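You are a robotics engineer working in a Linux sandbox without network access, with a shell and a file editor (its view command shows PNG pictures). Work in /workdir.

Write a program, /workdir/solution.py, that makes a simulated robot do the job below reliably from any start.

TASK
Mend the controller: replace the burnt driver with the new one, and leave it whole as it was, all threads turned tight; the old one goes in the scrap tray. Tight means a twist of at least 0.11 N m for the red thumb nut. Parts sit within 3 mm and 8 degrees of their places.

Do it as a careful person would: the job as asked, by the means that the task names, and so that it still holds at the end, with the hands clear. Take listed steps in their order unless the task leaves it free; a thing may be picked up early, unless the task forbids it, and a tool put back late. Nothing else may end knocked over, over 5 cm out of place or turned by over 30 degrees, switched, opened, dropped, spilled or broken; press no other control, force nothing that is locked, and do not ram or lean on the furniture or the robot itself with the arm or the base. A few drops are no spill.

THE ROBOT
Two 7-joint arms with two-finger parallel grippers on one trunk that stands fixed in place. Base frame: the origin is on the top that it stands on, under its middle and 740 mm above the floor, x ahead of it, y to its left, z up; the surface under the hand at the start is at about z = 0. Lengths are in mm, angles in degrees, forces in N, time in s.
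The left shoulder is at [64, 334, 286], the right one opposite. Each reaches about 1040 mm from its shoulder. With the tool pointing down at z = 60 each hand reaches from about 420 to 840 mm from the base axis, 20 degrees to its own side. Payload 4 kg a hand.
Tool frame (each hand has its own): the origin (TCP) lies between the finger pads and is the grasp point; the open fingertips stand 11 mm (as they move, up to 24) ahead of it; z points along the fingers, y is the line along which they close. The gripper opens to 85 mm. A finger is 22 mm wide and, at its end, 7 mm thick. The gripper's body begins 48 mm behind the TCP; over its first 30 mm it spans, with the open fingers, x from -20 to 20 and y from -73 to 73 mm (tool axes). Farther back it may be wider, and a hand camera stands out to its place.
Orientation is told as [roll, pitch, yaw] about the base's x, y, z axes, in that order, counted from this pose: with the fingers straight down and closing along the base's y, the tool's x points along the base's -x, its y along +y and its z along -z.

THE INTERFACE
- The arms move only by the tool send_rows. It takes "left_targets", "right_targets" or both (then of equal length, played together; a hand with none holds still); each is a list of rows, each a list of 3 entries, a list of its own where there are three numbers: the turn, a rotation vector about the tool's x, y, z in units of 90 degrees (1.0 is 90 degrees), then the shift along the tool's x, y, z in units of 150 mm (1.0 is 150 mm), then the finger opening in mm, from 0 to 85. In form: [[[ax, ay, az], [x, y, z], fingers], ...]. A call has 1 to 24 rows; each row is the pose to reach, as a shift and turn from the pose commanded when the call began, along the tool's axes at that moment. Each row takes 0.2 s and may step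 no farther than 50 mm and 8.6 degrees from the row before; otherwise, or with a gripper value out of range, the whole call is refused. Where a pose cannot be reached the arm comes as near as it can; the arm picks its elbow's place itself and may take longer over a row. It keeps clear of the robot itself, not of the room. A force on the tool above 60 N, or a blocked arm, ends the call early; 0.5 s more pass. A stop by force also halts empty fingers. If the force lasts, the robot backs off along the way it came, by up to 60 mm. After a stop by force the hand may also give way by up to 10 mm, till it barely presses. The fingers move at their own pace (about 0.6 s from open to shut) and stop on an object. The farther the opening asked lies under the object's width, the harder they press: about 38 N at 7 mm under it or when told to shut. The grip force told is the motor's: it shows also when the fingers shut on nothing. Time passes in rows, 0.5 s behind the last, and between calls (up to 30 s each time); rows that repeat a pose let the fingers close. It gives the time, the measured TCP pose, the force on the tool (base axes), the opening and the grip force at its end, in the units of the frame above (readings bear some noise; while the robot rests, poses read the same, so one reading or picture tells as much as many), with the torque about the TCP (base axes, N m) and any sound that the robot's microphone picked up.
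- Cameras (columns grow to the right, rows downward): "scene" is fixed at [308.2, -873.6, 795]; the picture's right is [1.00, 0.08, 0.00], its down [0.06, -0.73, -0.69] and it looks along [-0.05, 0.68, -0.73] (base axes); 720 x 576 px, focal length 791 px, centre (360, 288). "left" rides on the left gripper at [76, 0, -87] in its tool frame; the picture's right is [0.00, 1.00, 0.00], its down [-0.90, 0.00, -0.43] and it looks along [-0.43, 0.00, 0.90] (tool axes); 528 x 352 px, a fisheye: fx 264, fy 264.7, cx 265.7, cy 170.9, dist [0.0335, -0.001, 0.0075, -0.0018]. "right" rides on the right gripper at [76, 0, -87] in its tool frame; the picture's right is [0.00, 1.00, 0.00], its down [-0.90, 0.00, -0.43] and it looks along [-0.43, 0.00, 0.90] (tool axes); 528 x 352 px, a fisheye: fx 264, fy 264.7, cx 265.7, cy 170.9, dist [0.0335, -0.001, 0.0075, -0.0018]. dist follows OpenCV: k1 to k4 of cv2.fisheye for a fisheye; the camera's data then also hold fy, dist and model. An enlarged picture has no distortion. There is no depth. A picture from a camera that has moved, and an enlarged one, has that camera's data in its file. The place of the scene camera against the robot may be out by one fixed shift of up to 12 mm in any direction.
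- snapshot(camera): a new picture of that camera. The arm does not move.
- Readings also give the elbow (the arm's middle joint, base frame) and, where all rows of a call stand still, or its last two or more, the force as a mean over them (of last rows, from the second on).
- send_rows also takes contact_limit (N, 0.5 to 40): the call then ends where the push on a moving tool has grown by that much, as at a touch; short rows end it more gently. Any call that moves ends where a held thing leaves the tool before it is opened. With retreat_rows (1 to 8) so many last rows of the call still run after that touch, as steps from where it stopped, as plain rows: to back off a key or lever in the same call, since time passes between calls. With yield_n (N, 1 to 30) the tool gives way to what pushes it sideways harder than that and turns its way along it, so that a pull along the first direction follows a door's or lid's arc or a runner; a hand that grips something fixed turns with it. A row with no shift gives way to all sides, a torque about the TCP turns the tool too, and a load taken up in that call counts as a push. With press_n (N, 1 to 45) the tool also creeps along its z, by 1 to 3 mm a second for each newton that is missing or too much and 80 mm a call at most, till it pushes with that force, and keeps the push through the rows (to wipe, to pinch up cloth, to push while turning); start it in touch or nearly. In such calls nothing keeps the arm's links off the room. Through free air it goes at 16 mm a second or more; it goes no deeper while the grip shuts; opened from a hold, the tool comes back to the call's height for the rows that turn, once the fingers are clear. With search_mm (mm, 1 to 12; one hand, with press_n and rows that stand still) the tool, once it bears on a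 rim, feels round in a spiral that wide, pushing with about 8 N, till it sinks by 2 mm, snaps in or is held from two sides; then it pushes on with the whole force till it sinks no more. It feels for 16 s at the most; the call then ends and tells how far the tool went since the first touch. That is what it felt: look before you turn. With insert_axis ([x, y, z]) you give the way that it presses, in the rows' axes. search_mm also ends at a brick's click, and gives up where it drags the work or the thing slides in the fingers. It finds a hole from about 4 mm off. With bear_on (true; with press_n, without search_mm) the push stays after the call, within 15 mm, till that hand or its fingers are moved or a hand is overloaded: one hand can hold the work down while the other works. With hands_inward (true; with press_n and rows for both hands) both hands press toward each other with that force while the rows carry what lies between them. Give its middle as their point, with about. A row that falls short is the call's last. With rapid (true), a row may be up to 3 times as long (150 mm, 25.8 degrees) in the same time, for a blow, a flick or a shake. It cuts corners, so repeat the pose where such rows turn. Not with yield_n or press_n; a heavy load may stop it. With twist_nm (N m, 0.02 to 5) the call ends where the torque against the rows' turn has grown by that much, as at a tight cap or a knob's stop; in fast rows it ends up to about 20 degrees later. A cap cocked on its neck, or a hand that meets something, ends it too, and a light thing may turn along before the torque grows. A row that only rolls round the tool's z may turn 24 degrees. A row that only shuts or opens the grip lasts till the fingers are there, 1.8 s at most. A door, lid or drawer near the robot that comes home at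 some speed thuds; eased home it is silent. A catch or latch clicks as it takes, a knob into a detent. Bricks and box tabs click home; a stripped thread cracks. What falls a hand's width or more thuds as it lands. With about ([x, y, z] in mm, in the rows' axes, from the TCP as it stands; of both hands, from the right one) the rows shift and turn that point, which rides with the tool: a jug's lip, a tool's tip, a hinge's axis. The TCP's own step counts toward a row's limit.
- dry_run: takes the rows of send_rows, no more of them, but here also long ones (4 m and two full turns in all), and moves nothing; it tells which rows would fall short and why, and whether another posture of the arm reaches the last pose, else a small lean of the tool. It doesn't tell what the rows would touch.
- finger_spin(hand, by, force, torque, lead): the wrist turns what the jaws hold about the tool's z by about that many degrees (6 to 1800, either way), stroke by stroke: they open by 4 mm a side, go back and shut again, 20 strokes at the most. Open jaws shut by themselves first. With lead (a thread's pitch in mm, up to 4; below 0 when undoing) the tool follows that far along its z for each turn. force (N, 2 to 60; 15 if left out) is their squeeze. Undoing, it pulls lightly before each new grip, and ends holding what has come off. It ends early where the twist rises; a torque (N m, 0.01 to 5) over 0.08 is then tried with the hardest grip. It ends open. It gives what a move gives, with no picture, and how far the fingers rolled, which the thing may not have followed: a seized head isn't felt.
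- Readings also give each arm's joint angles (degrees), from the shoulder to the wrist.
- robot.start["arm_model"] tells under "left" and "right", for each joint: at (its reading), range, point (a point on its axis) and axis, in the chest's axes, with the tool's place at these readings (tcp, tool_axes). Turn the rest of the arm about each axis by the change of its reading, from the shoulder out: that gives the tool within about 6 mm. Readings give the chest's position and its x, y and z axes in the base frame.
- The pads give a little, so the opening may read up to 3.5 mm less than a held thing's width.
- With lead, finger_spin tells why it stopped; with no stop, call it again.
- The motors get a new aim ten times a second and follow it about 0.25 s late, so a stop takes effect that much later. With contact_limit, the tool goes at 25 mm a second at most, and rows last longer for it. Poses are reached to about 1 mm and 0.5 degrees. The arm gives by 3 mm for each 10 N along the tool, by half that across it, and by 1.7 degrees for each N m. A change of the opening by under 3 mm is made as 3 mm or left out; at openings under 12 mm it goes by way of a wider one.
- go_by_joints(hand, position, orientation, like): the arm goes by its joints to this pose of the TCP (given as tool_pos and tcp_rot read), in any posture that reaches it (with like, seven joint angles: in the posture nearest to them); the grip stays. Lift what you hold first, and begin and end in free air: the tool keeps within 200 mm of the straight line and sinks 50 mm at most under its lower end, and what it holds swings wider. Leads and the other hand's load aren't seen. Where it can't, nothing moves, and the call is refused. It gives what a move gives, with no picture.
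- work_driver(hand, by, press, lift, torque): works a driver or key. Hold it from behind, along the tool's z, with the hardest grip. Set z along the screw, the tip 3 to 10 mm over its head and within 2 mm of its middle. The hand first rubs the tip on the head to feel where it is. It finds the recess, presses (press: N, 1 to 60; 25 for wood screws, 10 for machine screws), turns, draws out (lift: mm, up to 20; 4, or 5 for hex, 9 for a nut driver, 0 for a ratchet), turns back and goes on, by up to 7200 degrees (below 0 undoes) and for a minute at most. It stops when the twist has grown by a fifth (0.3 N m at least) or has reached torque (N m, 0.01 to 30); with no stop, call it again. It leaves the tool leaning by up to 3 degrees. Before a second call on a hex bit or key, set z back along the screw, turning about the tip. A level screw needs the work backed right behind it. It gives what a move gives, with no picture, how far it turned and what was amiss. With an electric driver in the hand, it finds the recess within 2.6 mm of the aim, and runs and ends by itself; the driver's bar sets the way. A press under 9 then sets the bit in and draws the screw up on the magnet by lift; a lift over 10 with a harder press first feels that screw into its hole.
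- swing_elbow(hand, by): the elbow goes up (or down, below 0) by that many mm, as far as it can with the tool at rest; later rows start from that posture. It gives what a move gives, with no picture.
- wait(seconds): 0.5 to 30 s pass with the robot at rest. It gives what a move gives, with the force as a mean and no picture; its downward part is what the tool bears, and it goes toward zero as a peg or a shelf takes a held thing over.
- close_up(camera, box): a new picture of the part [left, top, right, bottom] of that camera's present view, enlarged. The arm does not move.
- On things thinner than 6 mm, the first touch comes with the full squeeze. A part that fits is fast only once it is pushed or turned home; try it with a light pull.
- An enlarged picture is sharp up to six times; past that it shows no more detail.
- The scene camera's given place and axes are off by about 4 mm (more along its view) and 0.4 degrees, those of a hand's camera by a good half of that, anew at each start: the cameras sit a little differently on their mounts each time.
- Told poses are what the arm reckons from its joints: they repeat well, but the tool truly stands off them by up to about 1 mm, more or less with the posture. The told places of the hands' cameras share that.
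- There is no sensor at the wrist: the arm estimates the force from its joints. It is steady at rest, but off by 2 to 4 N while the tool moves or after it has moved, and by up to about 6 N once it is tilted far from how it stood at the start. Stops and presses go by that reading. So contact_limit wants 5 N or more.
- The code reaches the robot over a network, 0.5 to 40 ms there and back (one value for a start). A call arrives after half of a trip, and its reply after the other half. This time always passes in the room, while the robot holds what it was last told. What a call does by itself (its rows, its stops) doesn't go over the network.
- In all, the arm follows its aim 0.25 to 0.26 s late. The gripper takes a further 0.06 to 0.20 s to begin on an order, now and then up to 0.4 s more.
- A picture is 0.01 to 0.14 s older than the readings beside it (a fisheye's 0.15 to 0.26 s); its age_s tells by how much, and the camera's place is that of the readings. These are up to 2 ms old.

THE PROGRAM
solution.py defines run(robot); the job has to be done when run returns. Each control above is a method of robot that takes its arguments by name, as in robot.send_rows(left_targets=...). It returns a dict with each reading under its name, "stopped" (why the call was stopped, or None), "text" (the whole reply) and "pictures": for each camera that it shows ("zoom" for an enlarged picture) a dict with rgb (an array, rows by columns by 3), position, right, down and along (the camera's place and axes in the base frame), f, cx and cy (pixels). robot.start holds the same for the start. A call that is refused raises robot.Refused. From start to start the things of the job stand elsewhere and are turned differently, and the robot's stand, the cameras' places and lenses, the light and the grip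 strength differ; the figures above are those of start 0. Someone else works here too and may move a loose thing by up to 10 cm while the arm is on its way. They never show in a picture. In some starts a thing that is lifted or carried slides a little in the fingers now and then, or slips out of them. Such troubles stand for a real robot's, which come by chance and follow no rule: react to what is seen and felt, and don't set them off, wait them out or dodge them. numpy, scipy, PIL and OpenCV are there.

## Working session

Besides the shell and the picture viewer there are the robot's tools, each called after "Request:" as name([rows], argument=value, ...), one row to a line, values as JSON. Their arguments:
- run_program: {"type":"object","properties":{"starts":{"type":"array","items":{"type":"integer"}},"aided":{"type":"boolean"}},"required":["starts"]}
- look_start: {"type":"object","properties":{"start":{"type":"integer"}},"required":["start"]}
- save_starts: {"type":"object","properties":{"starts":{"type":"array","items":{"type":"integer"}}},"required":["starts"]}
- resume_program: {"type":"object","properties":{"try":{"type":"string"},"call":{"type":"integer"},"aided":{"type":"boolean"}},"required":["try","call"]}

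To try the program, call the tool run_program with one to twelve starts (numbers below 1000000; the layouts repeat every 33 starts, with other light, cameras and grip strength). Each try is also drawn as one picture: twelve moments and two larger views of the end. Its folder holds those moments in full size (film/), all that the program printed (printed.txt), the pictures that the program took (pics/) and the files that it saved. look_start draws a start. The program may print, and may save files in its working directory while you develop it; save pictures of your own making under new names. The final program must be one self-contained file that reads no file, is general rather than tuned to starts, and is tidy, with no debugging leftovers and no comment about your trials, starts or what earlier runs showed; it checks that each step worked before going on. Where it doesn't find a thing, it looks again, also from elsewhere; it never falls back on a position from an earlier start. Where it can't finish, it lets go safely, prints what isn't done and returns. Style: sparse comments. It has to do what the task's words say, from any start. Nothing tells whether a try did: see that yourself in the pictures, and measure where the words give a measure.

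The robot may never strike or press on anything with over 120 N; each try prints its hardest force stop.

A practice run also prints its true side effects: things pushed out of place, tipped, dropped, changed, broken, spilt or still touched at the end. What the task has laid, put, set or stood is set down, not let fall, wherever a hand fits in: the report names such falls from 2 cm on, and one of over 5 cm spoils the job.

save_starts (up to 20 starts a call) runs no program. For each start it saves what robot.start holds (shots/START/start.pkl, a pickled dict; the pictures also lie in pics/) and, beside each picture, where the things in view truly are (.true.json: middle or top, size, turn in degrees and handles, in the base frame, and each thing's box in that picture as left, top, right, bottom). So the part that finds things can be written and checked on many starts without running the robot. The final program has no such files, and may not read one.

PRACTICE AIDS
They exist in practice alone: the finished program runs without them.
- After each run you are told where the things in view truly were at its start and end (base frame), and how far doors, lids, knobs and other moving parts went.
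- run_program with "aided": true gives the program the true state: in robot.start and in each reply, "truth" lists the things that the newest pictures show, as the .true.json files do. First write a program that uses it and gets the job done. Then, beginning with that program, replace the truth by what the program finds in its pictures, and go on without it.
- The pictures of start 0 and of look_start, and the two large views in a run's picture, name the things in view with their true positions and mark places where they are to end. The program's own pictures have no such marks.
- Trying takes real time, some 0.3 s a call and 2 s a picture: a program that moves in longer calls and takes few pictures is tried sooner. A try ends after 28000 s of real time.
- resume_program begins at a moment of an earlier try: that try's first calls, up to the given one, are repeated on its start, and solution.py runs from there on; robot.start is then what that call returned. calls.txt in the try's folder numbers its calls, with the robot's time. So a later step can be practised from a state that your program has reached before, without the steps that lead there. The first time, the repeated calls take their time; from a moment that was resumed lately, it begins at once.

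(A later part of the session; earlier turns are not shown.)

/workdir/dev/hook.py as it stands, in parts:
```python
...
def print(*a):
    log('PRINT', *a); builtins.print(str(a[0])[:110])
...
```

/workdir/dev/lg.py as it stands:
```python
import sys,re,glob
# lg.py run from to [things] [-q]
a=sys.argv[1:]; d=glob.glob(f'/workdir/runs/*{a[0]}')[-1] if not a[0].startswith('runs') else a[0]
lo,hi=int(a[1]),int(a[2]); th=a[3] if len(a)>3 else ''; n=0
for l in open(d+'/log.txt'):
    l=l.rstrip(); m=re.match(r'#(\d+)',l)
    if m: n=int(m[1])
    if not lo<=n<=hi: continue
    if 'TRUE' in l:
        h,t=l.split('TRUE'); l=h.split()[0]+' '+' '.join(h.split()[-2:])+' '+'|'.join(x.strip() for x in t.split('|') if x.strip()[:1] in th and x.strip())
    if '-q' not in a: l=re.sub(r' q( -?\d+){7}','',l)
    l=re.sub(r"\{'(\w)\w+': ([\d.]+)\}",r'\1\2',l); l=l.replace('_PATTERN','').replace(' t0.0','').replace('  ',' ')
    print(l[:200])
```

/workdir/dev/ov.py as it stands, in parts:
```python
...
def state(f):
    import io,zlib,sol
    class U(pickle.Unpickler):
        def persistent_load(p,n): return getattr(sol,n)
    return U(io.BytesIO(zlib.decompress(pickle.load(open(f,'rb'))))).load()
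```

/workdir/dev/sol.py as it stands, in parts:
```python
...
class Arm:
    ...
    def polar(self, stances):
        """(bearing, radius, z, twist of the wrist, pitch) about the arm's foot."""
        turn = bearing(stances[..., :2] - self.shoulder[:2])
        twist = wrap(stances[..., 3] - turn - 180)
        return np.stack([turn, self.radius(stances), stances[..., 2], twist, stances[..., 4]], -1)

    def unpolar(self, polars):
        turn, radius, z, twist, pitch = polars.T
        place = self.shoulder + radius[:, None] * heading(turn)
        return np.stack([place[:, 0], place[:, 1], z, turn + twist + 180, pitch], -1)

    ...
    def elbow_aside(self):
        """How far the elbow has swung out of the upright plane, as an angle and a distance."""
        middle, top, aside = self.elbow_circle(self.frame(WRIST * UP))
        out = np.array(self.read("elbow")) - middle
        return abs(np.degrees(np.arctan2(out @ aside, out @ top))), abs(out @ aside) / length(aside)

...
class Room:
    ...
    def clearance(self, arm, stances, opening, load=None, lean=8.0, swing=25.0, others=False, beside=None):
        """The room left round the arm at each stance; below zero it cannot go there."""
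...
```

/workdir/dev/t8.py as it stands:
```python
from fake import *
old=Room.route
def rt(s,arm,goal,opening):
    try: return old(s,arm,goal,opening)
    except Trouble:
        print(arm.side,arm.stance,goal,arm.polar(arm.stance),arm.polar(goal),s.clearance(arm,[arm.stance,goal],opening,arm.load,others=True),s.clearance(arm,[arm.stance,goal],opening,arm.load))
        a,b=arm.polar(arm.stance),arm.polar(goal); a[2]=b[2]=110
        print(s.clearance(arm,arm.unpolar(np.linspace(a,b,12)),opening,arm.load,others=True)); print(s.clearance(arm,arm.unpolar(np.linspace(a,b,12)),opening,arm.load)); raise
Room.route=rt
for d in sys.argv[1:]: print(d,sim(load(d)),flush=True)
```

Request:
run_program(starts=[9,10,11,12,13,14,15,16,17,18,19,21], aided=true)

```text
start 9: the program ran to its end; ended at 661 s after 343 calls; force stops 0; side effects: none; picture: runs/023_start9/film.png
truly, at the start (base frame, mm): plotter controller middle [269.0, -243.0, 33.0], turned -19.0 degrees; fan hood middle [269.0, -243.0, 36.0], turned -19.0 degrees; driver middle [189.0, -385.0, 11.0], turned -34.0 degrees; red thumb nut middle [216.0, -224.0, 63.0], turned -19.0 degrees; red thumb nut middle [322.0, -261.0, 63.0], turned -19.0 degrees; scrap tray top [393.0, -383.0, 4.0], turned -120.0 degrees; leaflet middle [451.0, -126.0, 133.0], turned -45.0 degrees; spares holder middle [325.0, -474.0, 6.0], turned -45.0 degrees; scrap tray middle [393.0, -383.0, 14.0], turned -120.0 degrees
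truly, at the end (base frame, mm): plotter controller middle [269.0, -241.0, 33.0], turned -19.0 degrees; fan hood middle [269.0, -240.0, 36.0], turned -19.0 degrees; driver middle [239.0, -231.0, 34.0], turned -19.0 degrees; driver middle [300.0, -251.0, 34.0], turned -19.0 degrees; driver middle [270.0, -241.0, 32.0], turned -19.0 degrees; red thumb nut middle [216.0, -223.0, 63.0], turned 103.0 degrees; red thumb nut middle [322.0, -259.0, 63.0], turned 138.0 degrees; burnt driver middle [386.0, -402.0, 15.0], turned -60.0 degrees; scrap tray top [393.0, -383.0, 4.0], turned -120.0 degrees; leaflet middle [451.0, -126.0, 133.0], turned -45.0 degrees
The controller is mended.

start 10: the program ran to its end; ended at 647 s after 373 calls; force stops 0; side effects: none; picture: runs/023_start10/film.png
truly, at the start (base frame, mm): plotter controller middle [184.0, -52.0, 33.0], turned 137.0 degrees; fan hood middle [184.0, -52.0, 36.0], turned 137.0 degrees; driver middle [23.0, -236.0, 11.0], turned -90.0 degrees; red thumb nut middle [225.0, -90.0, 63.0], turned 137.0 degrees; red thumb nut middle [143.0, -14.0, 63.0], turned 137.0 degrees; scrap tray top [25.0, 125.0, 4.0], turned 90.0 degrees; spares holder middle [155.0, 115.0, 6.0], turned 90.0 degrees
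truly, at the end (base frame, mm): plotter controller middle [184.0, -44.0, 33.0], turned 133.0 degrees; fan hood middle [185.0, -44.0, 36.0], turned 133.0 degrees; driver middle [206.0, -68.0, 34.0], turned 133.0 degrees; driver middle [162.0, -21.0, 34.0], turned 133.0 degrees; driver middle [184.0, -44.0, 32.0], turned 133.0 degrees; red thumb nut middle [223.0, -85.0, 63.0], turned -109.0 degrees; red thumb nut middle [146.0, -3.0, 63.0], turned -87.0 degrees; burnt driver middle [23.0, 109.0, 15.0], turned 150.0 degrees; scrap tray top [25.0, 125.0, 4.0], turned 90.0 degrees; spares holder middle [155.0, 115.0, 6.0], turned 90.0 degrees; scrap tray middle [25.0, 125.0, 14.0], turned 90.0 degrees
The controller is mended.

start 11: the program ran to its end; ended at 650 s after 344 calls; force stops 0; side effects: none; picture: runs/023_start11/film.png
truly, at the start (base frame, mm): plotter controller middle [101.0, -138.0, 33.0], turned -20.0 degrees; fan hood middle [101.0, -138.0, 36.0], turned -20.0 degrees; driver middle [306.0, -275.0, 11.0], turned -89.0 degrees; red thumb nut middle [48.0, -119.0, 63.0], turned -20.0 degrees; red thumb nut middle [153.0, -157.0, 63.0], turned -20.0 degrees; scrap tray top [366.0, -371.0, 4.0], turned -54.0 degrees; leaflet middle [521.0, -66.0, 133.0], turned -43.0 degrees; spares holder middle [325.0, -474.0, 6.0], turned -45.0 degrees; scrap tray middle [366.0, -371.0, 14.0], turned -54.0 degrees
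truly, at the end (base frame, mm): plotter controller middle [102.0, -132.0, 33.0], turned -21.0 degrees; fan hood middle [103.0, -132.0, 36.0], turned -21.0 degrees; driver middle [72.0, -120.0, 34.0], turned -21.0 degrees; driver middle [132.0, -143.0, 34.0], turned -21.0 degrees; red thumb nut middle [50.0, -112.0, 63.0], turned 124.0 degrees; red thumb nut middle [154.0, -152.0, 63.0], turned 9.0 degrees; burnt driver middle [356.0, -354.0, 15.0], turned -60.0 degrees; scrap tray top [366.0, -371.0, 4.0], turned -54.0 degrees
The controller is mended.

start 12: the program ran to its end; ended at 772 s after 408 calls; force stops 0; side effects: none; picture: runs/023_start12/film.png
truly, at the start (base frame, mm): plotter controller middle [233.0, -300.0, 33.0], turned -94.0 degrees; fan hood middle [233.0, -300.0, 36.0], turned -94.0 degrees; driver middle [375.0, -263.0, 11.0], turned 28.0 degrees; red thumb nut middle [236.0, -245.0, 63.0], turned -94.0 degrees; red thumb nut middle [229.0, -356.0, 63.0], turned -94.0 degrees; scrap tray top [424.0, -389.0, 4.0], turned -45.0 degrees; leaflet middle [447.0, -87.0, 133.0], turned -56.0 degrees; scrap tray middle [424.0, -389.0, 14.0], turned -45.0 degrees; spares holder middle [325.0, -474.0, 6.0], turned -45.0 degrees
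truly, at the end (base frame, mm): plotter controller middle [232.0, -299.0, 33.0], turned -94.0 degrees; fan hood middle [231.0, -299.0, 36.0], turned -94.0 degrees; driver middle [234.0, -267.0, 34.0], turned -94.0 degrees; driver middle [230.0, -331.0, 34.0], turned -94.0 degrees; driver middle [232.0, -299.0, 32.0], turned -94.0 degrees; red thumb nut middle [236.0, -243.0, 63.0], turned -25.0 degrees; red thumb nut middle [228.0, -355.0, 63.0], turned 37.0 degrees; burnt driver middle [410.0, -381.0, 15.0], turned -150.0 degrees; scrap tray top [424.0, -389.0, 4.0], turned -45.0 degrees
fit the new driver: the left arm has no clear way there
fit the new driver: the left arm has no clear way there
The controller is mended.

start 13: the program ran to its end; ended at 702 s after 407 calls; force stops 0; side effects: none; picture: runs/023_start13/film.png
truly, at the start (base frame, mm): plotter controller middle [263.0, 233.0, 33.0], turned -81.0 degrees; fan hood middle [263.0, 233.0, 36.0], turned -81.0 degrees; driver middle [150.0, 268.0, 11.0], turned -115.0 degrees; red thumb nut middle [255.0, 289.0, 63.0], turned -81.0 degrees; red thumb nut middle [272.0, 178.0, 63.0], turned -81.0 degrees; scrap tray top [196.0, -17.0, 4.0], turned -172.0 degrees; leaflet middle [494.0, 161.0, 133.0], turned -84.0 degrees; scrap tray middle [196.0, -17.0, 14.0], turned -172.0 degrees; spares holder middle [95.0, -65.0, 6.0], turned -90.0 degrees
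truly, at the end (base frame, mm): plotter controller middle [261.0, 232.0, 33.0], turned -82.0 degrees; fan hood middle [261.0, 232.0, 36.0], turned -82.0 degrees; driver middle [261.0, 232.0, 32.0], turned -82.0 degrees; red thumb nut middle [254.0, 287.0, 63.0], turned 102.0 degrees; red thumb nut middle [268.0, 176.0, 63.0], turned -9.0 degrees; burnt driver middle [217.0, -15.0, 15.0], turned -90.0 degrees; scrap tray top [196.0, -17.0, 4.0], turned -172.0 degrees; spares holder middle [95.0, -65.0, 6.0], turned -90.0 degrees; scrap tray middle [196.0, -17.0, 14.0], turned -172.0 degrees
put the hood back: the hood does not go on
tighten the first thumb nut: the fingers missed the thumb nut
The controller is mended.

start 14: the program ran to its end; ended at 656 s after 361 calls; force stops 0; side effects: none; picture: runs/023_start14/film.png
truly, at the start (base frame, mm): plotter controller middle [202.0, 142.0, 33.0], turned -19.0 degrees; fan hood middle [202.0, 142.0, 36.0], turned -19.0 degrees; driver middle [36.0, 81.0, 11.0], turned -158.0 degrees; red thumb nut middle [149.0, 160.0, 63.0], turned -19.0 degrees; red thumb nut middle [256.0, 124.0, 63.0], turned -19.0 degrees; scrap tray top [240.0, -26.0, 4.0], turned 65.0 degrees; leaflet middle [500.0, 22.0, 133.0], turned -98.0 degrees; scrap tray middle [240.0, -26.0, 14.0], turned 65.0 degrees; spares holder middle [95.0, -165.0, 6.0], turned -90.0 degrees
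truly, at the end (base frame, mm): plotter controller middle [202.0, 141.0, 33.0], turned -17.0 degrees; fan hood middle [202.0, 141.0, 36.0], turned -17.0 degrees; driver middle [202.0, 141.0, 32.0], turned -17.0 degrees; red thumb nut middle [148.0, 157.0, 63.0], turned 108.0 degrees; red thumb nut middle [255.0, 124.0, 63.0], turned -169.0 degrees; burnt driver middle [247.0, -6.0, 15.0], turned -30.0 degrees; scrap tray top [240.0, -26.0, 4.0], turned 65.0 degrees; spares holder middle [95.0, -165.0, 6.0], turned -90.0 degrees; scrap tray middle [240.0, -26.0, 14.0], turned 65.0 degrees
The controller is mended.

start 15: the program ran to its end; ended at 312 s after 135 calls; force stops 0; side effects: none; picture: runs/023_start15/film.png
truly, at the start (base frame, mm): plotter controller middle [286.0, -216.0, 33.0], turned -20.0 degrees; fan hood middle [286.0, -216.0, 36.0], turned -20.0 degrees; driver middle [192.0, -355.0, 11.0], turned 64.0 degrees; red thumb nut middle [233.0, -197.0, 63.0], turned -20.0 degrees; red thumb nut middle [339.0, -235.0, 63.0], turned -20.0 degrees; scrap tray top [394.0, -415.0, 4.0], turned 142.0 degrees; leaflet middle [539.0, -71.0, 133.0], turned -45.0 degrees; scrap tray middle [394.0, -415.0, 14.0], turned 142.0 degrees; spares holder middle [325.0, -474.0, 6.0], turned -45.0 degrees
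truly, at the end (base frame, mm): plotter controller middle [284.0, -215.0, 33.0], turned -20.0 degrees; fan hood middle [473.0, -269.0, 20.0], turned 0.0 degrees; driver middle [254.0, -204.0, 34.0], turned -20.0 degrees; driver middle [314.0, -226.0, 34.0], turned -20.0 degrees; driver middle [192.0, -355.0, 11.0], turned 64.0 degrees; red thumb nut middle [277.0, -342.0, 7.0], turned 121.0 degrees; red thumb nut middle [312.0, -72.0, 7.0], turned 115.0 degrees; burnt driver middle [378.0, -398.0, 15.0], turned -60.0 degrees; scrap tray top [394.0, -415.0, 4.0], turned 142.0 degrees
fit the new driver: the left arm has no clear way there
fit the new driver: the left arm has no clear way there
fit the new driver: the left arm has no clear way there
Not done: fit the new driver; put the hood back; tighten the second thumb nut; tighten the first thumb nut; ta

start 16: the program ran to its end; ended at 369 s after 166 calls; force stops 0; side effects: none; picture: runs/023_start16/film.png
truly, at the start (base frame, mm): plotter controller middle [242.0, -274.0, 33.0], turned -30.0 degrees; fan hood middle [242.0, -274.0, 36.0], turned -30.0 degrees; driver middle [174.0, -414.0, 11.0], turned 158.0 degrees; red thumb nut middle [193.0, -246.0, 63.0], turned -30.0 degrees; red thumb nut middle [290.0, -301.0, 63.0], turned -30.0 degrees; scrap tray top [393.0, -378.0, 4.0], turned 2.0 degrees; leaflet middle [467.0, -110.0, 133.0], turned -53.0 degrees; spares holder middle [325.0, -474.0, 6.0], turned -45.0 degrees; scrap tray middle [393.0, -378.0, 14.0], turned 2.0 degrees
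truly, at the end (base frame, mm): plotter controller middle [241.0, -273.0, 33.0], turned -29.0 degrees; fan hood middle [168.0, -36.0, 20.0], turned -80.0 degrees; driver middle [213.0, -258.0, 34.0], turned -29.0 degrees; driver middle [269.0, -289.0, 34.0], turned -29.0 degrees; driver middle [385.0, -235.0, 11.0], turned 140.0 degrees; red thumb nut middle [257.0, -127.0, 7.0], turned 116.0 degrees; red thumb nut middle [329.0, -180.0, 7.0], turned 83.0 degrees; burnt driver middle [396.0, -379.0, 15.0], turned -30.0 degrees; scrap tray top [393.0, -378.0, 4.0], turned 2.0 degrees
fit the new driver: the left arm has no clear way there
fit the new driver: the left arm has no clear way there
fit the new driver: the left arm has no clear way there
Not done: fit the new driver; put the hood back; tighten the second thumb nut; tighten the first thumb nut; ta

start 17: the program ran to its end; ended at 315 s after 152 calls; force stops 0; side effects: none; picture: runs/023_start17/film.png
truly, at the start (base frame, mm): plotter controller middle [206.0, -260.0, 33.0], turned -62.0 degrees; fan hood middle [206.0, -260.0, 36.0], turned -62.0 degrees; driver middle [178.0, -468.0, 11.0], turned 110.0 degrees; red thumb nut middle [179.0, -211.0, 63.0], turned -62.0 degrees; red thumb nut middle [232.0, -310.0, 63.0], turned -62.0 degrees; scrap tray top [358.0, -348.0, 4.0], turned 129.0 degrees; leaflet middle [390.0, -29.0, 133.0], turned -30.0 degrees; spares holder middle [325.0, -474.0, 6.0], turned -45.0 degrees; scrap tray middle [358.0, -348.0, 14.0], turned 129.0 degrees
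truly, at the end (base frame, mm): plotter controller middle [205.0, -260.0, 33.0], turned -61.0 degrees; fan hood middle [455.0, -269.0, 20.0], turned -40.0 degrees; driver middle [189.0, -232.0, 34.0], turned -61.0 degrees; driver middle [220.0, -288.0, 34.0], turned -61.0 degrees; driver middle [178.0, -468.0, 11.0], turned 110.0 degrees; red thumb nut middle [294.0, -180.0, 7.0], turned 90.0 degrees; red thumb nut middle [96.0, -144.0, 7.0], turned 56.0 degrees; burnt driver middle [349.0, -333.0, 15.0], turned -60.0 degrees; scrap tray top [358.0, -348.0, 4.0], turned 129.0 degrees; spares holder middle [325.0, -474.0, 6.0], turned -45.0 degrees; scrap tray middle [358.0, -348.0, 14.0], turned 129.0 degrees
fit the new driver: the fingers missed the new driver
fit the new driver: the fingers missed the new driver
fit the new driver: the fingers missed the new driver
Not done: fit the new driver; put the hood back; tighten the second thumb nut; tighten the first thumb nut; ta

start 18: the program ran to its end; ended at 689 s after 367 calls; force stops 0; side effects: none; picture: runs/023_start18/film.png
truly, at the start (base frame, mm): plotter controller middle [276.0, -201.0, 33.0], turned -59.0 degrees; fan hood middle [276.0, -201.0, 36.0], turned -59.0 degrees; driver middle [458.0, -424.0, 11.0], turned -5.0 degrees; red thumb nut middle [247.0, -153.0, 63.0], turned -59.0 degrees; red thumb nut middle [306.0, -249.0, 63.0], turned -59.0 degrees; scrap tray top [192.0, -351.0, 4.0], turned 130.0 degrees; leaflet middle [419.0, -28.0, 133.0], turned -56.0 degrees; spares holder middle [325.0, -474.0, 6.0], turned -45.0 degrees; scrap tray middle [192.0, -351.0, 14.0], turned 130.0 degrees
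truly, at the end (base frame, mm): plotter controller middle [275.0, -200.0, 33.0], turned -59.0 degrees; fan hood middle [274.0, -200.0, 36.0], turned -59.0 degrees; driver middle [258.0, -172.0, 34.0], turned -59.0 degrees; driver middle [291.0, -227.0, 34.0], turned -59.0 degrees; driver middle [275.0, -200.0, 32.0], turned -59.0 degrees; red thumb nut middle [246.0, -152.0, 63.0], turned 68.0 degrees; red thumb nut middle [304.0, -248.0, 63.0], turned 31.0 degrees; burnt driver middle [184.0, -353.0, 15.0], turned -60.0 degrees; scrap tray top [192.0, -351.0, 4.0], turned 130.0 degrees; leaflet middle [419.0, -28.0, 133.0], turned -56.0 degrees
The controller is mended.

start 19: the program ran to its end; ended at 624 s after 341 calls; force stops 0; side effects: none; picture: runs/023_start19/film.png
truly, at the start (base frame, mm): plotter controller middle [201.0, 188.0, 33.0], turned -142.0 degrees; fan hood middle [201.0, 188.0, 36.0], turned -142.0 degrees; driver middle [187.0, -142.0, 11.0], turned -49.0 degrees; red thumb nut middle [245.0, 222.0, 63.0], turned -142.0 degrees; red thumb nut middle [156.0, 153.0, 63.0], turned -142.0 degrees; scrap tray top [230.0, -28.0, 4.0], turned 14.0 degrees; leaflet middle [460.0, -56.0, 133.0], turned -105.0 degrees; scrap tray middle [230.0, -28.0, 14.0], turned 14.0 degrees
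truly, at the end (base frame, mm): plotter controller middle [202.0, 187.0, 33.0], turned -141.0 degrees; fan hood middle [202.0, 187.0, 36.0], turned -141.0 degrees; red thumb nut middle [245.0, 222.0, 63.0], turned 177.0 degrees; red thumb nut middle [158.0, 152.0, 63.0], turned -55.0 degrees; burnt driver middle [210.0, -34.0, 15.0], turned -150.0 degrees; scrap tray top [230.0, -28.0, 4.0], turned 14.0 degrees; spares holder middle [95.0, -165.0, 6.0], turned -90.0 degrees; scrap tray middle [230.0, -28.0, 14.0], turned 14.0 degrees
The controller is mended.

start 21: the program ran to its end; ended at 744 s after 364 calls; force stops 0; side effects: none; picture: runs/023_start21/film.png
truly, at the start (base frame, mm): plotter controller middle [296.0, 407.0, 33.0], turned -124.0 degrees; fan hood middle [296.0, 407.0, 36.0], turned -124.0 degrees; driver middle [119.0, 235.0, 11.0], turned -117.0 degrees; red thumb nut middle [328.0, 453.0, 63.0], turned -124.0 degrees; red thumb nut middle [265.0, 360.0, 63.0], turned -124.0 degrees; scrap tray top [83.0, 97.0, 4.0], turned 46.0 degrees; leaflet middle [383.0, 149.0, 133.0], turned -129.0 degrees; scrap tray middle [83.0, 97.0, 14.0], turned 46.0 degrees
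truly, at the end (base frame, mm): plotter controller middle [296.0, 409.0, 33.0], turned -123.0 degrees; fan hood middle [296.0, 408.0, 36.0], turned -123.0 degrees; driver middle [313.0, 436.0, 34.0], turned -123.0 degrees; driver middle [278.0, 382.0, 34.0], turned -123.0 degrees; driver middle [296.0, 409.0, 32.0], turned -123.0 degrees; red thumb nut middle [326.0, 456.0, 63.0], turned 134.0 degrees; red thumb nut middle [265.0, 362.0, 63.0], turned -51.0 degrees; burnt driver middle [81.0, 95.0, 15.0], turned 120.0 degrees; scrap tray top [83.0, 97.0, 4.0], turned 46.0 degrees; leaflet middle [383.0, 149.0, 133.0], turned -129.0 degrees; scrap tray middle [83.0, 97.0, 14.0], turned 46.0 degrees; spares holder middle [21.0, 170.0, 6.0], turned -135.0 degrees
The controller is mended.
```

```bash
cd /workdir/dev; cat > t11.py <<'E'
from fake import *
for d in sys.argv[1:]:
  for f in sorted(glob.glob(f'/workdir/runs/{d}/route_*.pkl'))[:2]:
    j=state(f); side,goal,op=j.fail; arm=j.arms[side=='right']; o=j.arms[side!='right']; s=j.room
    print(f[14:],side,arm.polar(arm.stance),arm.polar(goal),goal,'other',o.polar(o.stance),o.elbow_aside())
    a,b=arm.polar(arm.stance),arm.polar(goal); a[2]=max(a[2],110);b[2]=110; P=np.vstack([arm.stance,arm.unpolar(np.linspace(a,b,12)),goal])
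    print(s.clearance(arm,P,op,arm.load,others=True).round()); print(s.clearance(arm,P,op,arm.load).round())
E
python3 t11.py 023_start12 023_start15 023_start16; python3 t8.py 021_start5; cd ..; python3 dev/lg.py 023_start17 128 142 D | cut -c1-170
```

```text
023_start12/route_129.pkl left [-61.96 578.48  54.9  -38.14   0.  ] [150.   440.   370.   -38.14   0.  ] [-321.05  550.1   370.    291.86    0.  ] other [-119.99  440.45  370.2  -139.96   -0.  ] (np.float64(19.46339877792039), np.float64(68.59609256896319))
[  38.   64.  -71. -108. -260. -374. -434. -435. -398. -314. -184.  -52.   18.   36.]
[  38.   64.  -71. -108. -260. -374. -434. -435. -398. -314. -184.  -52.   18.   36.]
023_start12/route_152.pkl left [-129.95  259.74  370.1   -38.26   -0.05] [ -62.06  671.1    55.   -117.94    0.  ] [ 374.42 -262.78   55.      0.      0.  ] other [ -99.95  440.03  369.85 -140.25    0.15] (np.float64(13.963613053582238), np.float64(49.47686861543904))
[ 42.  42.  -3. -34. -50. -21.  36.  46.  11.   8.  21.  64.  64.  49.]
[ 42.  42.  -3. -34. -50. -21.  36.  61.  26.  26.  36.  64.  64.  49.]
023_start15/route_132.pkl left [-139.89  260.    370.26   56.14   -0.05] [-78.93 688.99  55.   -11.07   0.  ] [ 192.24 -346.19   55.     90.      0.  ] other [-70.   440.1  370.03 -48.01   0.  ] (np.float64(17.073828794241244), np.float64(60.51334418721962))
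[ 37.  37.  10. -28. -51. -48. -26.   2.  24. -40. -83. -58. -23. -13.]
[ 37.  37.  10. -28. -51. -48. -26.   2.  36. -25. -49. -57.   6.   5.]
023_start15/route_135.pkl left [-139.89  260.    370.26   56.14   -0.05] [-79.21 696.35  55.   142.87   0.  ] [ 190.3  -354.05   55.    243.66    0.  ] other [-70.   440.46 369.54   7.1   -0.1 ] (np.float64(15.002442862480287), np.float64(53.32706754462725))
[ 37.  37.   2. -23. -50. -50. -26.   2.  34. -25. -69. -61. -24. -14.]
[ 37.  37.   2. -23. -50. -50. -26.   2.  34. -21. -54. -36.   8.   7.]
023_start16/route_127.pkl left [-59.96 648.85  55.4   40.16   0.  ] [150.   440.   370.    40.16   0.  ] [-320.95  550.    370.    370.16    0.  ] other [-140.    439.83  370.01 -139.95   -0.  ] (np.float64(17.10377063539355), np.float64(60.87180266868774))
[  37.   63.  -58. -174. -337. -445. -486. -468. -425. -326. -196.  -79.  -12.   16.]
[  37.   63.  -58. -174. -337. -445. -486. -468. -425. -326. -196.  -79.  -12.   16.]
023_start16/route_149.pkl left [-139.9   260.26  370.     39.72    0.  ] [-80.77 749.48  55.78  -9.23   6.  ] [ 180.31 -409.78   55.78   90.      6.  ] other [-79.96 439.56 369.95 -22.22   0.1 ] (np.float64(5.628095323580965), np.float64(20.306465962182514))
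[ 33.  33.  10. -11. -43. -60. -28.  -5.  26. -35. -92. -60.  -1.  -6.]
[ 33.  33.  10. -11. -43. -60. -28.  -5.  26. -15. -77. -42.  29.  30.]
right [327. 297.  62. -75.  -0.] [ 186.  378.   38. -100.    0.] [ 66.94 681.44  62.    38.06  -0.  ] [ 79.92 719.11  38.     0.08   0.  ] [ 64.   -26.61] [64.   24.09]
[ 64.    64.    64.    64.    60.3   47.38  34.43  21.47   8.14  -4.97 -17.86 -30.61]
[64.   64.   64.   64.   64.   64.   64.   63.29 52.1  41.71 32.21 23.58]
021_start5 FAIL take off the hood: the right arm has no clear way there tR(222,252) tR(456,270)
#128 t294.6 travel/follow l12 p 173.2 -461.0 75.6 r 0.0 14.7 90.1 F 1.1 0.1 -3.0 Tz -0.1 o27.9 g0.1
#129 close_up left D 220 -288 34 y-61 t0|D 178 -468 11 y110 t0
  spot new driver 177.9 -468.6 0.0 y0.0
  MEASURE new driver True 178.7 -467.1 0.0 y109.7 share 0.94
  grip new driver left 0.0 2.5 20.9 0.0 15.0 False
#130 t297.0 travel/follow l8 p 174.8 -464.2 77.3 r -0.1 14.8 109.9 F 0.9 1.0 -2.8 Tz -0.12 o27.9 g0.0
#131 close_up left D 220 -288 34 y-61 t0|D 178 -468 11 y110 t0
  spot new driver 177.6 -470.1 0.0 y109.7
  MEASURE new driver True 178.1 -468.7 0.0 y109.8 share 0.97
#132 t298.0 fetch/go_down_to l1 p 174.4 -463.5 53.6 r -0.1 14.8 109.9 F 1.7 0.3 -1.9 Tz 0.1 o27.9 g0.0
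#133 t298.8 fetch/go_down_to l3 c9 p 174.7 -464.0 55.4 r 0.0 14.9 109.9 F -0.8 -0.1 -1.8 Tz 0.03 o27.9 g0.1
#134 t299.7 grasp/fingers l1 p 174.7 -464.0 55.3 r 0.0 14.9 109.9 F -0.7 -0.2 -1.9 Tz 0.04 o8.1 g0.1
#135 t300.8 grasp/fingers l1 p 174.7 -464.0 55.3 r 0.0 14.9 109.9 F -0.7 0.0 -1.8 Tz 0.04 o27.9 g0.1
#136 t301.9 grasp/rise l2 p 174.3 -463.9 91.5 r 0.0 14.9 109.9 F -0.6 0.4 -2.1 Tz -0.05 o27.9 g0.0
PRINT fit the new driver: the fingers missed the new driver
  grip new driver left 0.0 2.5 20.9 0.0 15.0 False
#137 t302.7 move/travel l1 p 174.1 -463.8 91.4 r 0.0 14.9 109.9 F -0.6 0.4 -2.0 Tz -0.05 o27.9 g0.0
#138 t303.6 move/travel l1 p 173.7 -464.8 77.0 r 0.0 14.9 109.8 F -1.0 0.5 -1.4 Tz -0.16 o27.9 g0.1
#139 close_up left D 220 -288 34 y-61 t0|D 178 -468 11 y110 t0
  spot new driver 177.6 -468.5 0.0 y109.8
  MEASURE new driver True 178.1 -467.1 0.0 y109.9 share 0.98
#140 t304.6 fetch/go_down_to l1 p 174.1 -463.6 57.7 r 0.0 14.9 109.8 F 0.1 1.7 -1.1 Tz 0.0 o27.9 g0.1
#141 t305.5 fetch/go_down_to l3 c9 p 174.4 -463.5 57.3 r 0.0 14.9 109.9 F 0.5 0.7 -1.7 Tz -0.03 o27.9 g0.0
#142 t306.5 grasp/fingers l1 p 174.3 -463.5 56.1 r 0.0 14.9 109.9 F 1.4 0.9 -1.2 Tz -0.04 o8.4 g0.1
```

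```bash
cd /workdir && wc -l src/*.py && cat src/1_basics.py src/4_arm.py
```

```text
   98 src/1_basics.py
  219 src/2_views.py
  152 src/3_models.py
  190 src/4_arm.py
  154 src/5_room.py
  117 src/6_sight.py
  290 src/7_hands.py
  383 src/8_job.py
 1603 total
"""Mend the controller: open it, swap the burnt driver for the new one, close it again.

Lengths are in mm, angles in degrees. A hand's frame has its origin between the
fingertips and its z pointing back up the fingers; a part's has it under its middle.
"""
import itertools

import cv2
import numpy as np
from scipy.spatial.transform import Rotation

UP = np.array([0.0, 0.0, 1.0])
TOOL_AXES = np.diag([-1.0, 1.0, -1.0])
TCP = np.array([0.0, 0.0, 20.0])

# The controller, with its front toward -y.
STUD_X = 56.0
SOCKETS_X = (-32.0, 0.0, 32.0)
HOOD_SEAT, DRIVER_SEAT, NUT_SEAT = 16.0, 23.0, 56.0
THREAD_PITCH, THREAD_LENGTH, PIN_LENGTH = 0.8, 4.7, 5.8
TIGHT = 0.11


class Trouble(Exception):
    """A step did not work out."""


def spin(rotvec):
    return Rotation.from_rotvec(rotvec, degrees=True).as_matrix()


def rotvec_of(matrix):
    return Rotation.from_matrix(matrix).as_rotvec(degrees=True)


def wrap(angle, period=360):
    return (angle + period / 2) % period - period / 2


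def length(v):
    return np.linalg.norm(v, axis=-1)


def bearing(v):
    return np.degrees(np.arctan2(v[..., 1], v[..., 0]))


def heading(angle):
    a = np.radians(angle)
    return np.stack([np.cos(a), np.sin(a), 0 * a], -1)


def ramp(value, low, high):
    return np.clip((value - low) / (high - low), 0, 1)


def lattice(xs, ys, zs):
    return np.array(list(itertools.product(*map(np.atleast_1d, (xs, ys, zs)))), float)


def drum(x, y, zs, radius, n=24):
    ring = radius * heading(np.arange(n) * 360 / n)
    return np.vstack([ring + (x, y, z) for z in np.atleast_1d(zs)])


class Frame:
    """A place and orientation; calling it maps its own points outward."""

    def __init__(self, p, R=np.eye(3)):
        self.p, self.R = np.array(p, float), np.array(R, float)

    def __call__(self, points):
        return np.asarray(points, float) @ self.R.T + self.p

    def __matmul__(self, other):
        return Frame(self(other.p), self.R @ other.R)

    def inverse(self):
        return Frame(-self.p @ self.R, self.R.T)

    def shifted(self, by):
        return Frame(self.p + by, self.R)

    @property
    def yaw(self):
        return float(bearing(self.R[:, 0]))

    @property
    def tilt(self):
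        return float(np.degrees(np.arccos(np.clip(self.R[2, 2], -1, 1))))


def level(x, y, z=0.0, yaw=0.0):
    return Frame((x, y, z), spin(yaw * UP))


def apart(a, b):
    return float(length(a.p[:2] - b.p[:2]))
UPPER_ARM, FOREARM, WRIST = 420.8, 314.4, 329.5
NEAREST, FARTHEST = 246.5, 731.0
TWIST_LIMIT = 163


def hand_balls(opening):
    """Spheres (x, y, z, radius) that cover a hand, in its frame."""
    half = opening / 2
    pairs = [(0, half + 5, 7, 12), (0, half + 10, 28, 14), (0, half + 16, 55, 18), (0, 42, 82, 24), (-55, 25, 185, 32)]
    middle = [(0, 0, 95, 38), (-82, 0, 114, 26), (52, 0, 117, 26)] + [(0, 0, z, 45) for z in range(135, 340, 48)]
    return np.array(middle + pairs + [(x, -y, z, r) for x, y, z, r in pairs], float)


def hand_blocks(opening):
    """Convex pieces of a hand that its own camera looks past."""
    half, tip = opening / 2, 20 - np.interp(opening, (0, 15, 30, 60, 85), (23.7, 24.2, 23.5, 18.6, 10.9))
    side = [lattice((-11.7, 11.7), (half - 0.3, half + 7.5), (tip - 0.7, tip + 38)),
            lattice((-12, 12), (half + 5, half + 17), (tip + 7, tip + 40)),
            np.vstack([lattice((-19, 19), (half - 1, half + 24), tip + 36), lattice((-19, 19), (5, 45 + half), 70)])]
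    return side + [block * (1, -1, 1) for block in side] + [lattice((-25, 25), (-45, 45), (66, 100))]


def chain(a, b, radius, n):
    t = np.linspace(0, 1, n)[:, None]
    points = np.asarray(a, float)[..., None, :] * (1 - t) + np.asarray(b, float)[..., None, :] * t
    return np.concatenate([points, np.full((*points.shape[:-1], 1), radius)], -1)


class Arm:
    """One arm with its hand and camera. A stance is (x, y, z, yaw, pitch) of the hand."""

    def __init__(self, robot, side):
        self.robot, self.side, self.reply = robot, side, robot.start
        chest = Frame(robot.start["chest position"], np.transpose(robot.start["chest axes"]))
        joints = chest(robot.start["arm_model"][side]["point"])
        self.shoulder = np.array([*joints[0, :2], joints[1, 2]])
        self.frame = self.measured()
        self.order = min(self.read("opening"), 85.0)
        self.load = None
        self.lens = View(robot.start["pictures"][side])
        self.mount = self.frame.inverse() @ self.lens.camera
        self.mount.R = spin(rotvec_of(self.mount.R))
        self.calibrated = False
        self.failed = []

    def read(self, name):
        return self.reply[f"{self.side}_{name}"]

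    def measured(self):
        R = Rotation.from_euler("xyz", self.read("tcp_rot"), degrees=True).as_matrix()
        return Frame(np.array(self.read("tool_pos")) - R @ TCP, R)

    @property
    def stance(self):
        return stance_of(self.frame)

    def posture(self, stances):
        """Hand axes, leaning a little where the reach needs it, and that lean."""
        R = Rotation.from_euler("ZY", stances[:, 3:], degrees=True).as_matrix()
        wrist = stances[:, :3] + WRIST * R[:, :, 2] - self.shoulder
        radius = length(wrist[:, :2])
        low, high = (np.sqrt(np.maximum(r ** 2 - wrist[:, 2] ** 2, 0)) for r in (NEAREST, FARTHEST))
        lean = np.degrees((np.clip(radius, np.maximum(low, 170), high) - radius) / WRIST)
        return spin(heading(bearing(wrist) + 90) * lean[:, None]) @ R, np.abs(lean)

    def frame_at(self, stance):
        return Frame(stance[:3], self.posture(np.array([stance], float))[0][0])

    def radius(self, points):
        return length(points[..., :2] - self.shoulder[:2])

    def polar(self, stances):
        """(bearing, radius, z, twist of the wrist, pitch) about the arm's foot."""
        turn = bearing(stances[..., :2] - self.shoulder[:2])
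        twist = wrap(stances[..., 3] - turn - 180)
        return np.stack([turn, self.radius(stances), stances[..., 2], twist, stances[..., 4]], -1)

    def unpolar(self, polars):
        turn, radius, z, twist, pitch = polars.T
        place = self.shoulder + radius[:, None] * heading(turn)
        return np.stack([place[:, 0], place[:, 1], z, turn + twist + 180, pitch], -1)

    def elbow_circle(self, wrists):
        span = np.clip(length(wrists - self.shoulder), 150, UPPER_ARM + FOREARM - 1)[..., None]
        axis = (wrists - self.shoulder) / length(wrists - self.shoulder)[..., None]
        out = (UPPER_ARM ** 2 - FOREARM ** 2 + span ** 2) / (2 * span)
        aside = heading(bearing(axis) + 90) * np.sqrt(UPPER_ARM ** 2 - out ** 2)
        return self.shoulder + out * axis, np.cross(axis, aside), aside

    def link_balls(self, wrists, elbows):
        return np.concatenate([chain(self.shoulder, elbows, 58, 7)[..., 2:, :], chain(elbows, wrists, 52, 6)], -2)

    def balls_at(self, stances, opening, load=None, swing=25.0):
        """For each stance, spheres that cover the hand with its load, the links, and these as the elbow swings."""
        R = self.posture(stances)[0]
        own = hand_balls(opening) if load is None else np.vstack([hand_balls(opening), load.balls])
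        hand = np.tile(own, (len(R), 1, 1))
        hand[..., :3] = stances[:, None, :3] + np.einsum("nij,mj->nmi", R, own[:, :3])
        wrists = stances[:, :3] + WRIST * R[:, :, 2]
        middle, top, aside = self.elbow_circle(wrists)
        angle = np.radians(swing).reshape(-1, 1)
        swung = [self.link_balls(wrists, middle + top * np.cos(a) + aside * np.sin(a)) for a in (angle, -angle)]
        return hand, self.link_balls(wrists, middle + top), np.concatenate([hand] + swung, 1)

    def balls(self):
        """Spheres that cover the arm as it stands."""
        hand = hand_balls(self.read("opening"))
        hand[:, :3] = self.frame(hand[:, :3])
        elbow = np.array(self.read("elbow"))
        return np.vstack([hand, chain(self.shoulder, elbow, 58, 9), chain(elbow, self.frame(WRIST * UP), 52, 7)])

    def elbow_aside(self):
        """How far the elbow has swung out of the upright plane, as an angle and a distance."""
        middle, top, aside = self.elbow_circle(self.frame(WRIST * UP))
        out = np.array(self.read("elbow")) - middle
        return abs(np.degrees(np.arctan2(out @ aside, out @ top))), abs(out @ aside) / length(aside)

    def raise_elbow(self, beyond=22):
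        for _ in range(2):
            angle, distance = self.elbow_aside()
            if angle < beyond or distance < 40:
                return
            try:
                self.reply = self.robot.swing_elbow(hand=self.side, by=250)
            except self.robot.Refused:
                return

    def send(self, frames, orders=None, **options):
        """Plays one row for each frame; gives why the call stopped early, if it did."""
        orders = orders or [self.order] * len(frames)
        tool = Frame(self.frame(TCP), self.frame.R @ TOOL_AXES).inverse()
        rows = [[(rotvec_of(tool.R @ f.R @ TOOL_AXES) / 90).tolist(), (tool(f(TCP)) / 150).tolist(), float(order)]
                for f, order in zip(frames, orders)]
        self.reply = self.robot.send_rows(**{f"{self.side}_targets": rows}, **options)
        self.order = orders[-1]
        stopped = self.reply["stopped"]
        self.frame = self.measured() if stopped or "press_n" in options else frames[-1]
        return stopped

    def settle(self, gain=0.5):
        """In free air: draws the reckoned pose toward the noisy reading."""
        now = self.measured()
        shift, turn = now.p - self.frame.p, rotvec_of(now.R @ self.frame.R.T)
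        if length(shift) > 2 or length(turn) > 1.5:
            gain = 1.0
        self.frame = Frame(self.frame.p + gain * shift, spin(gain * turn) @ self.frame.R)

    def spaced(self, corners, step=42.0):
        """Frames, at most a row apart, from here through these."""
        frames = []
        for start, end in zip([self.frame] + corners, corners):
            shift, turn = end.p - start.p, rotvec_of(end.R @ start.R.T)
            n = int(np.ceil(max(length(shift) / step, length(turn) / 8.4, 1)))
            frames += [Frame(start.p + shift * t, spin(turn * t) @ start.R) for t in np.arange(1, n + 1) / n]
        return frames

    def line(self, goal, step=30.0, order=None, **options):
        """Goes straight to a frame near by, in one call."""
        frames = self.spaced([goal], max(step, length(goal.p - self.frame.p) / 23.9))
        return self.send(frames, None if order is None else [order] * len(frames), **options)

    def rise(self, by, step=30.0, **options):
        return self.line(self.frame.shifted(by * UP), step, **options)

    def fingers(self, order):
        self.send([self.frame], [order])
        return self.read("opening")

    def grips(self, thing):
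        return thing.squeeze + 1.5 < self.read("opening") < thing.squeeze + 10 and self.read("finger_force") > 5

    def picture(self, points=None, border=8):
        """The whole view, or the part of it round these points enlarged."""
        camera = self.frame @ self.mount
        if points is None:
            view = View(self.robot.snapshot(camera=self.side)["pictures"][self.side], camera)
        else:
            pixels = self.lens.pixels(camera.inverse()(points))
            low, high = pixels.min(0), pixels.max(0)
            half = np.clip((high - low).max() / 2 + border, 44, self.lens.size.min() / 2 - 1)
            middle = np.clip((low + high) / 2, half, self.lens.size - half)
            box = [int(v) for v in (*(middle - half), *(middle + half))]
            view = View(self.robot.close_up(camera=self.side, box=box)["pictures"]["zoom"], camera)
        for block in hand_blocks(self.read("opening")):
            view.hide(self.frame(block))
        return view


def stance_of(frame):
    return np.array([*frame.p, bearing(frame.R[:, 1]) - 90, np.degrees(np.arctan2(-frame.R[2, 0], frame.R[2, 2]))])
```

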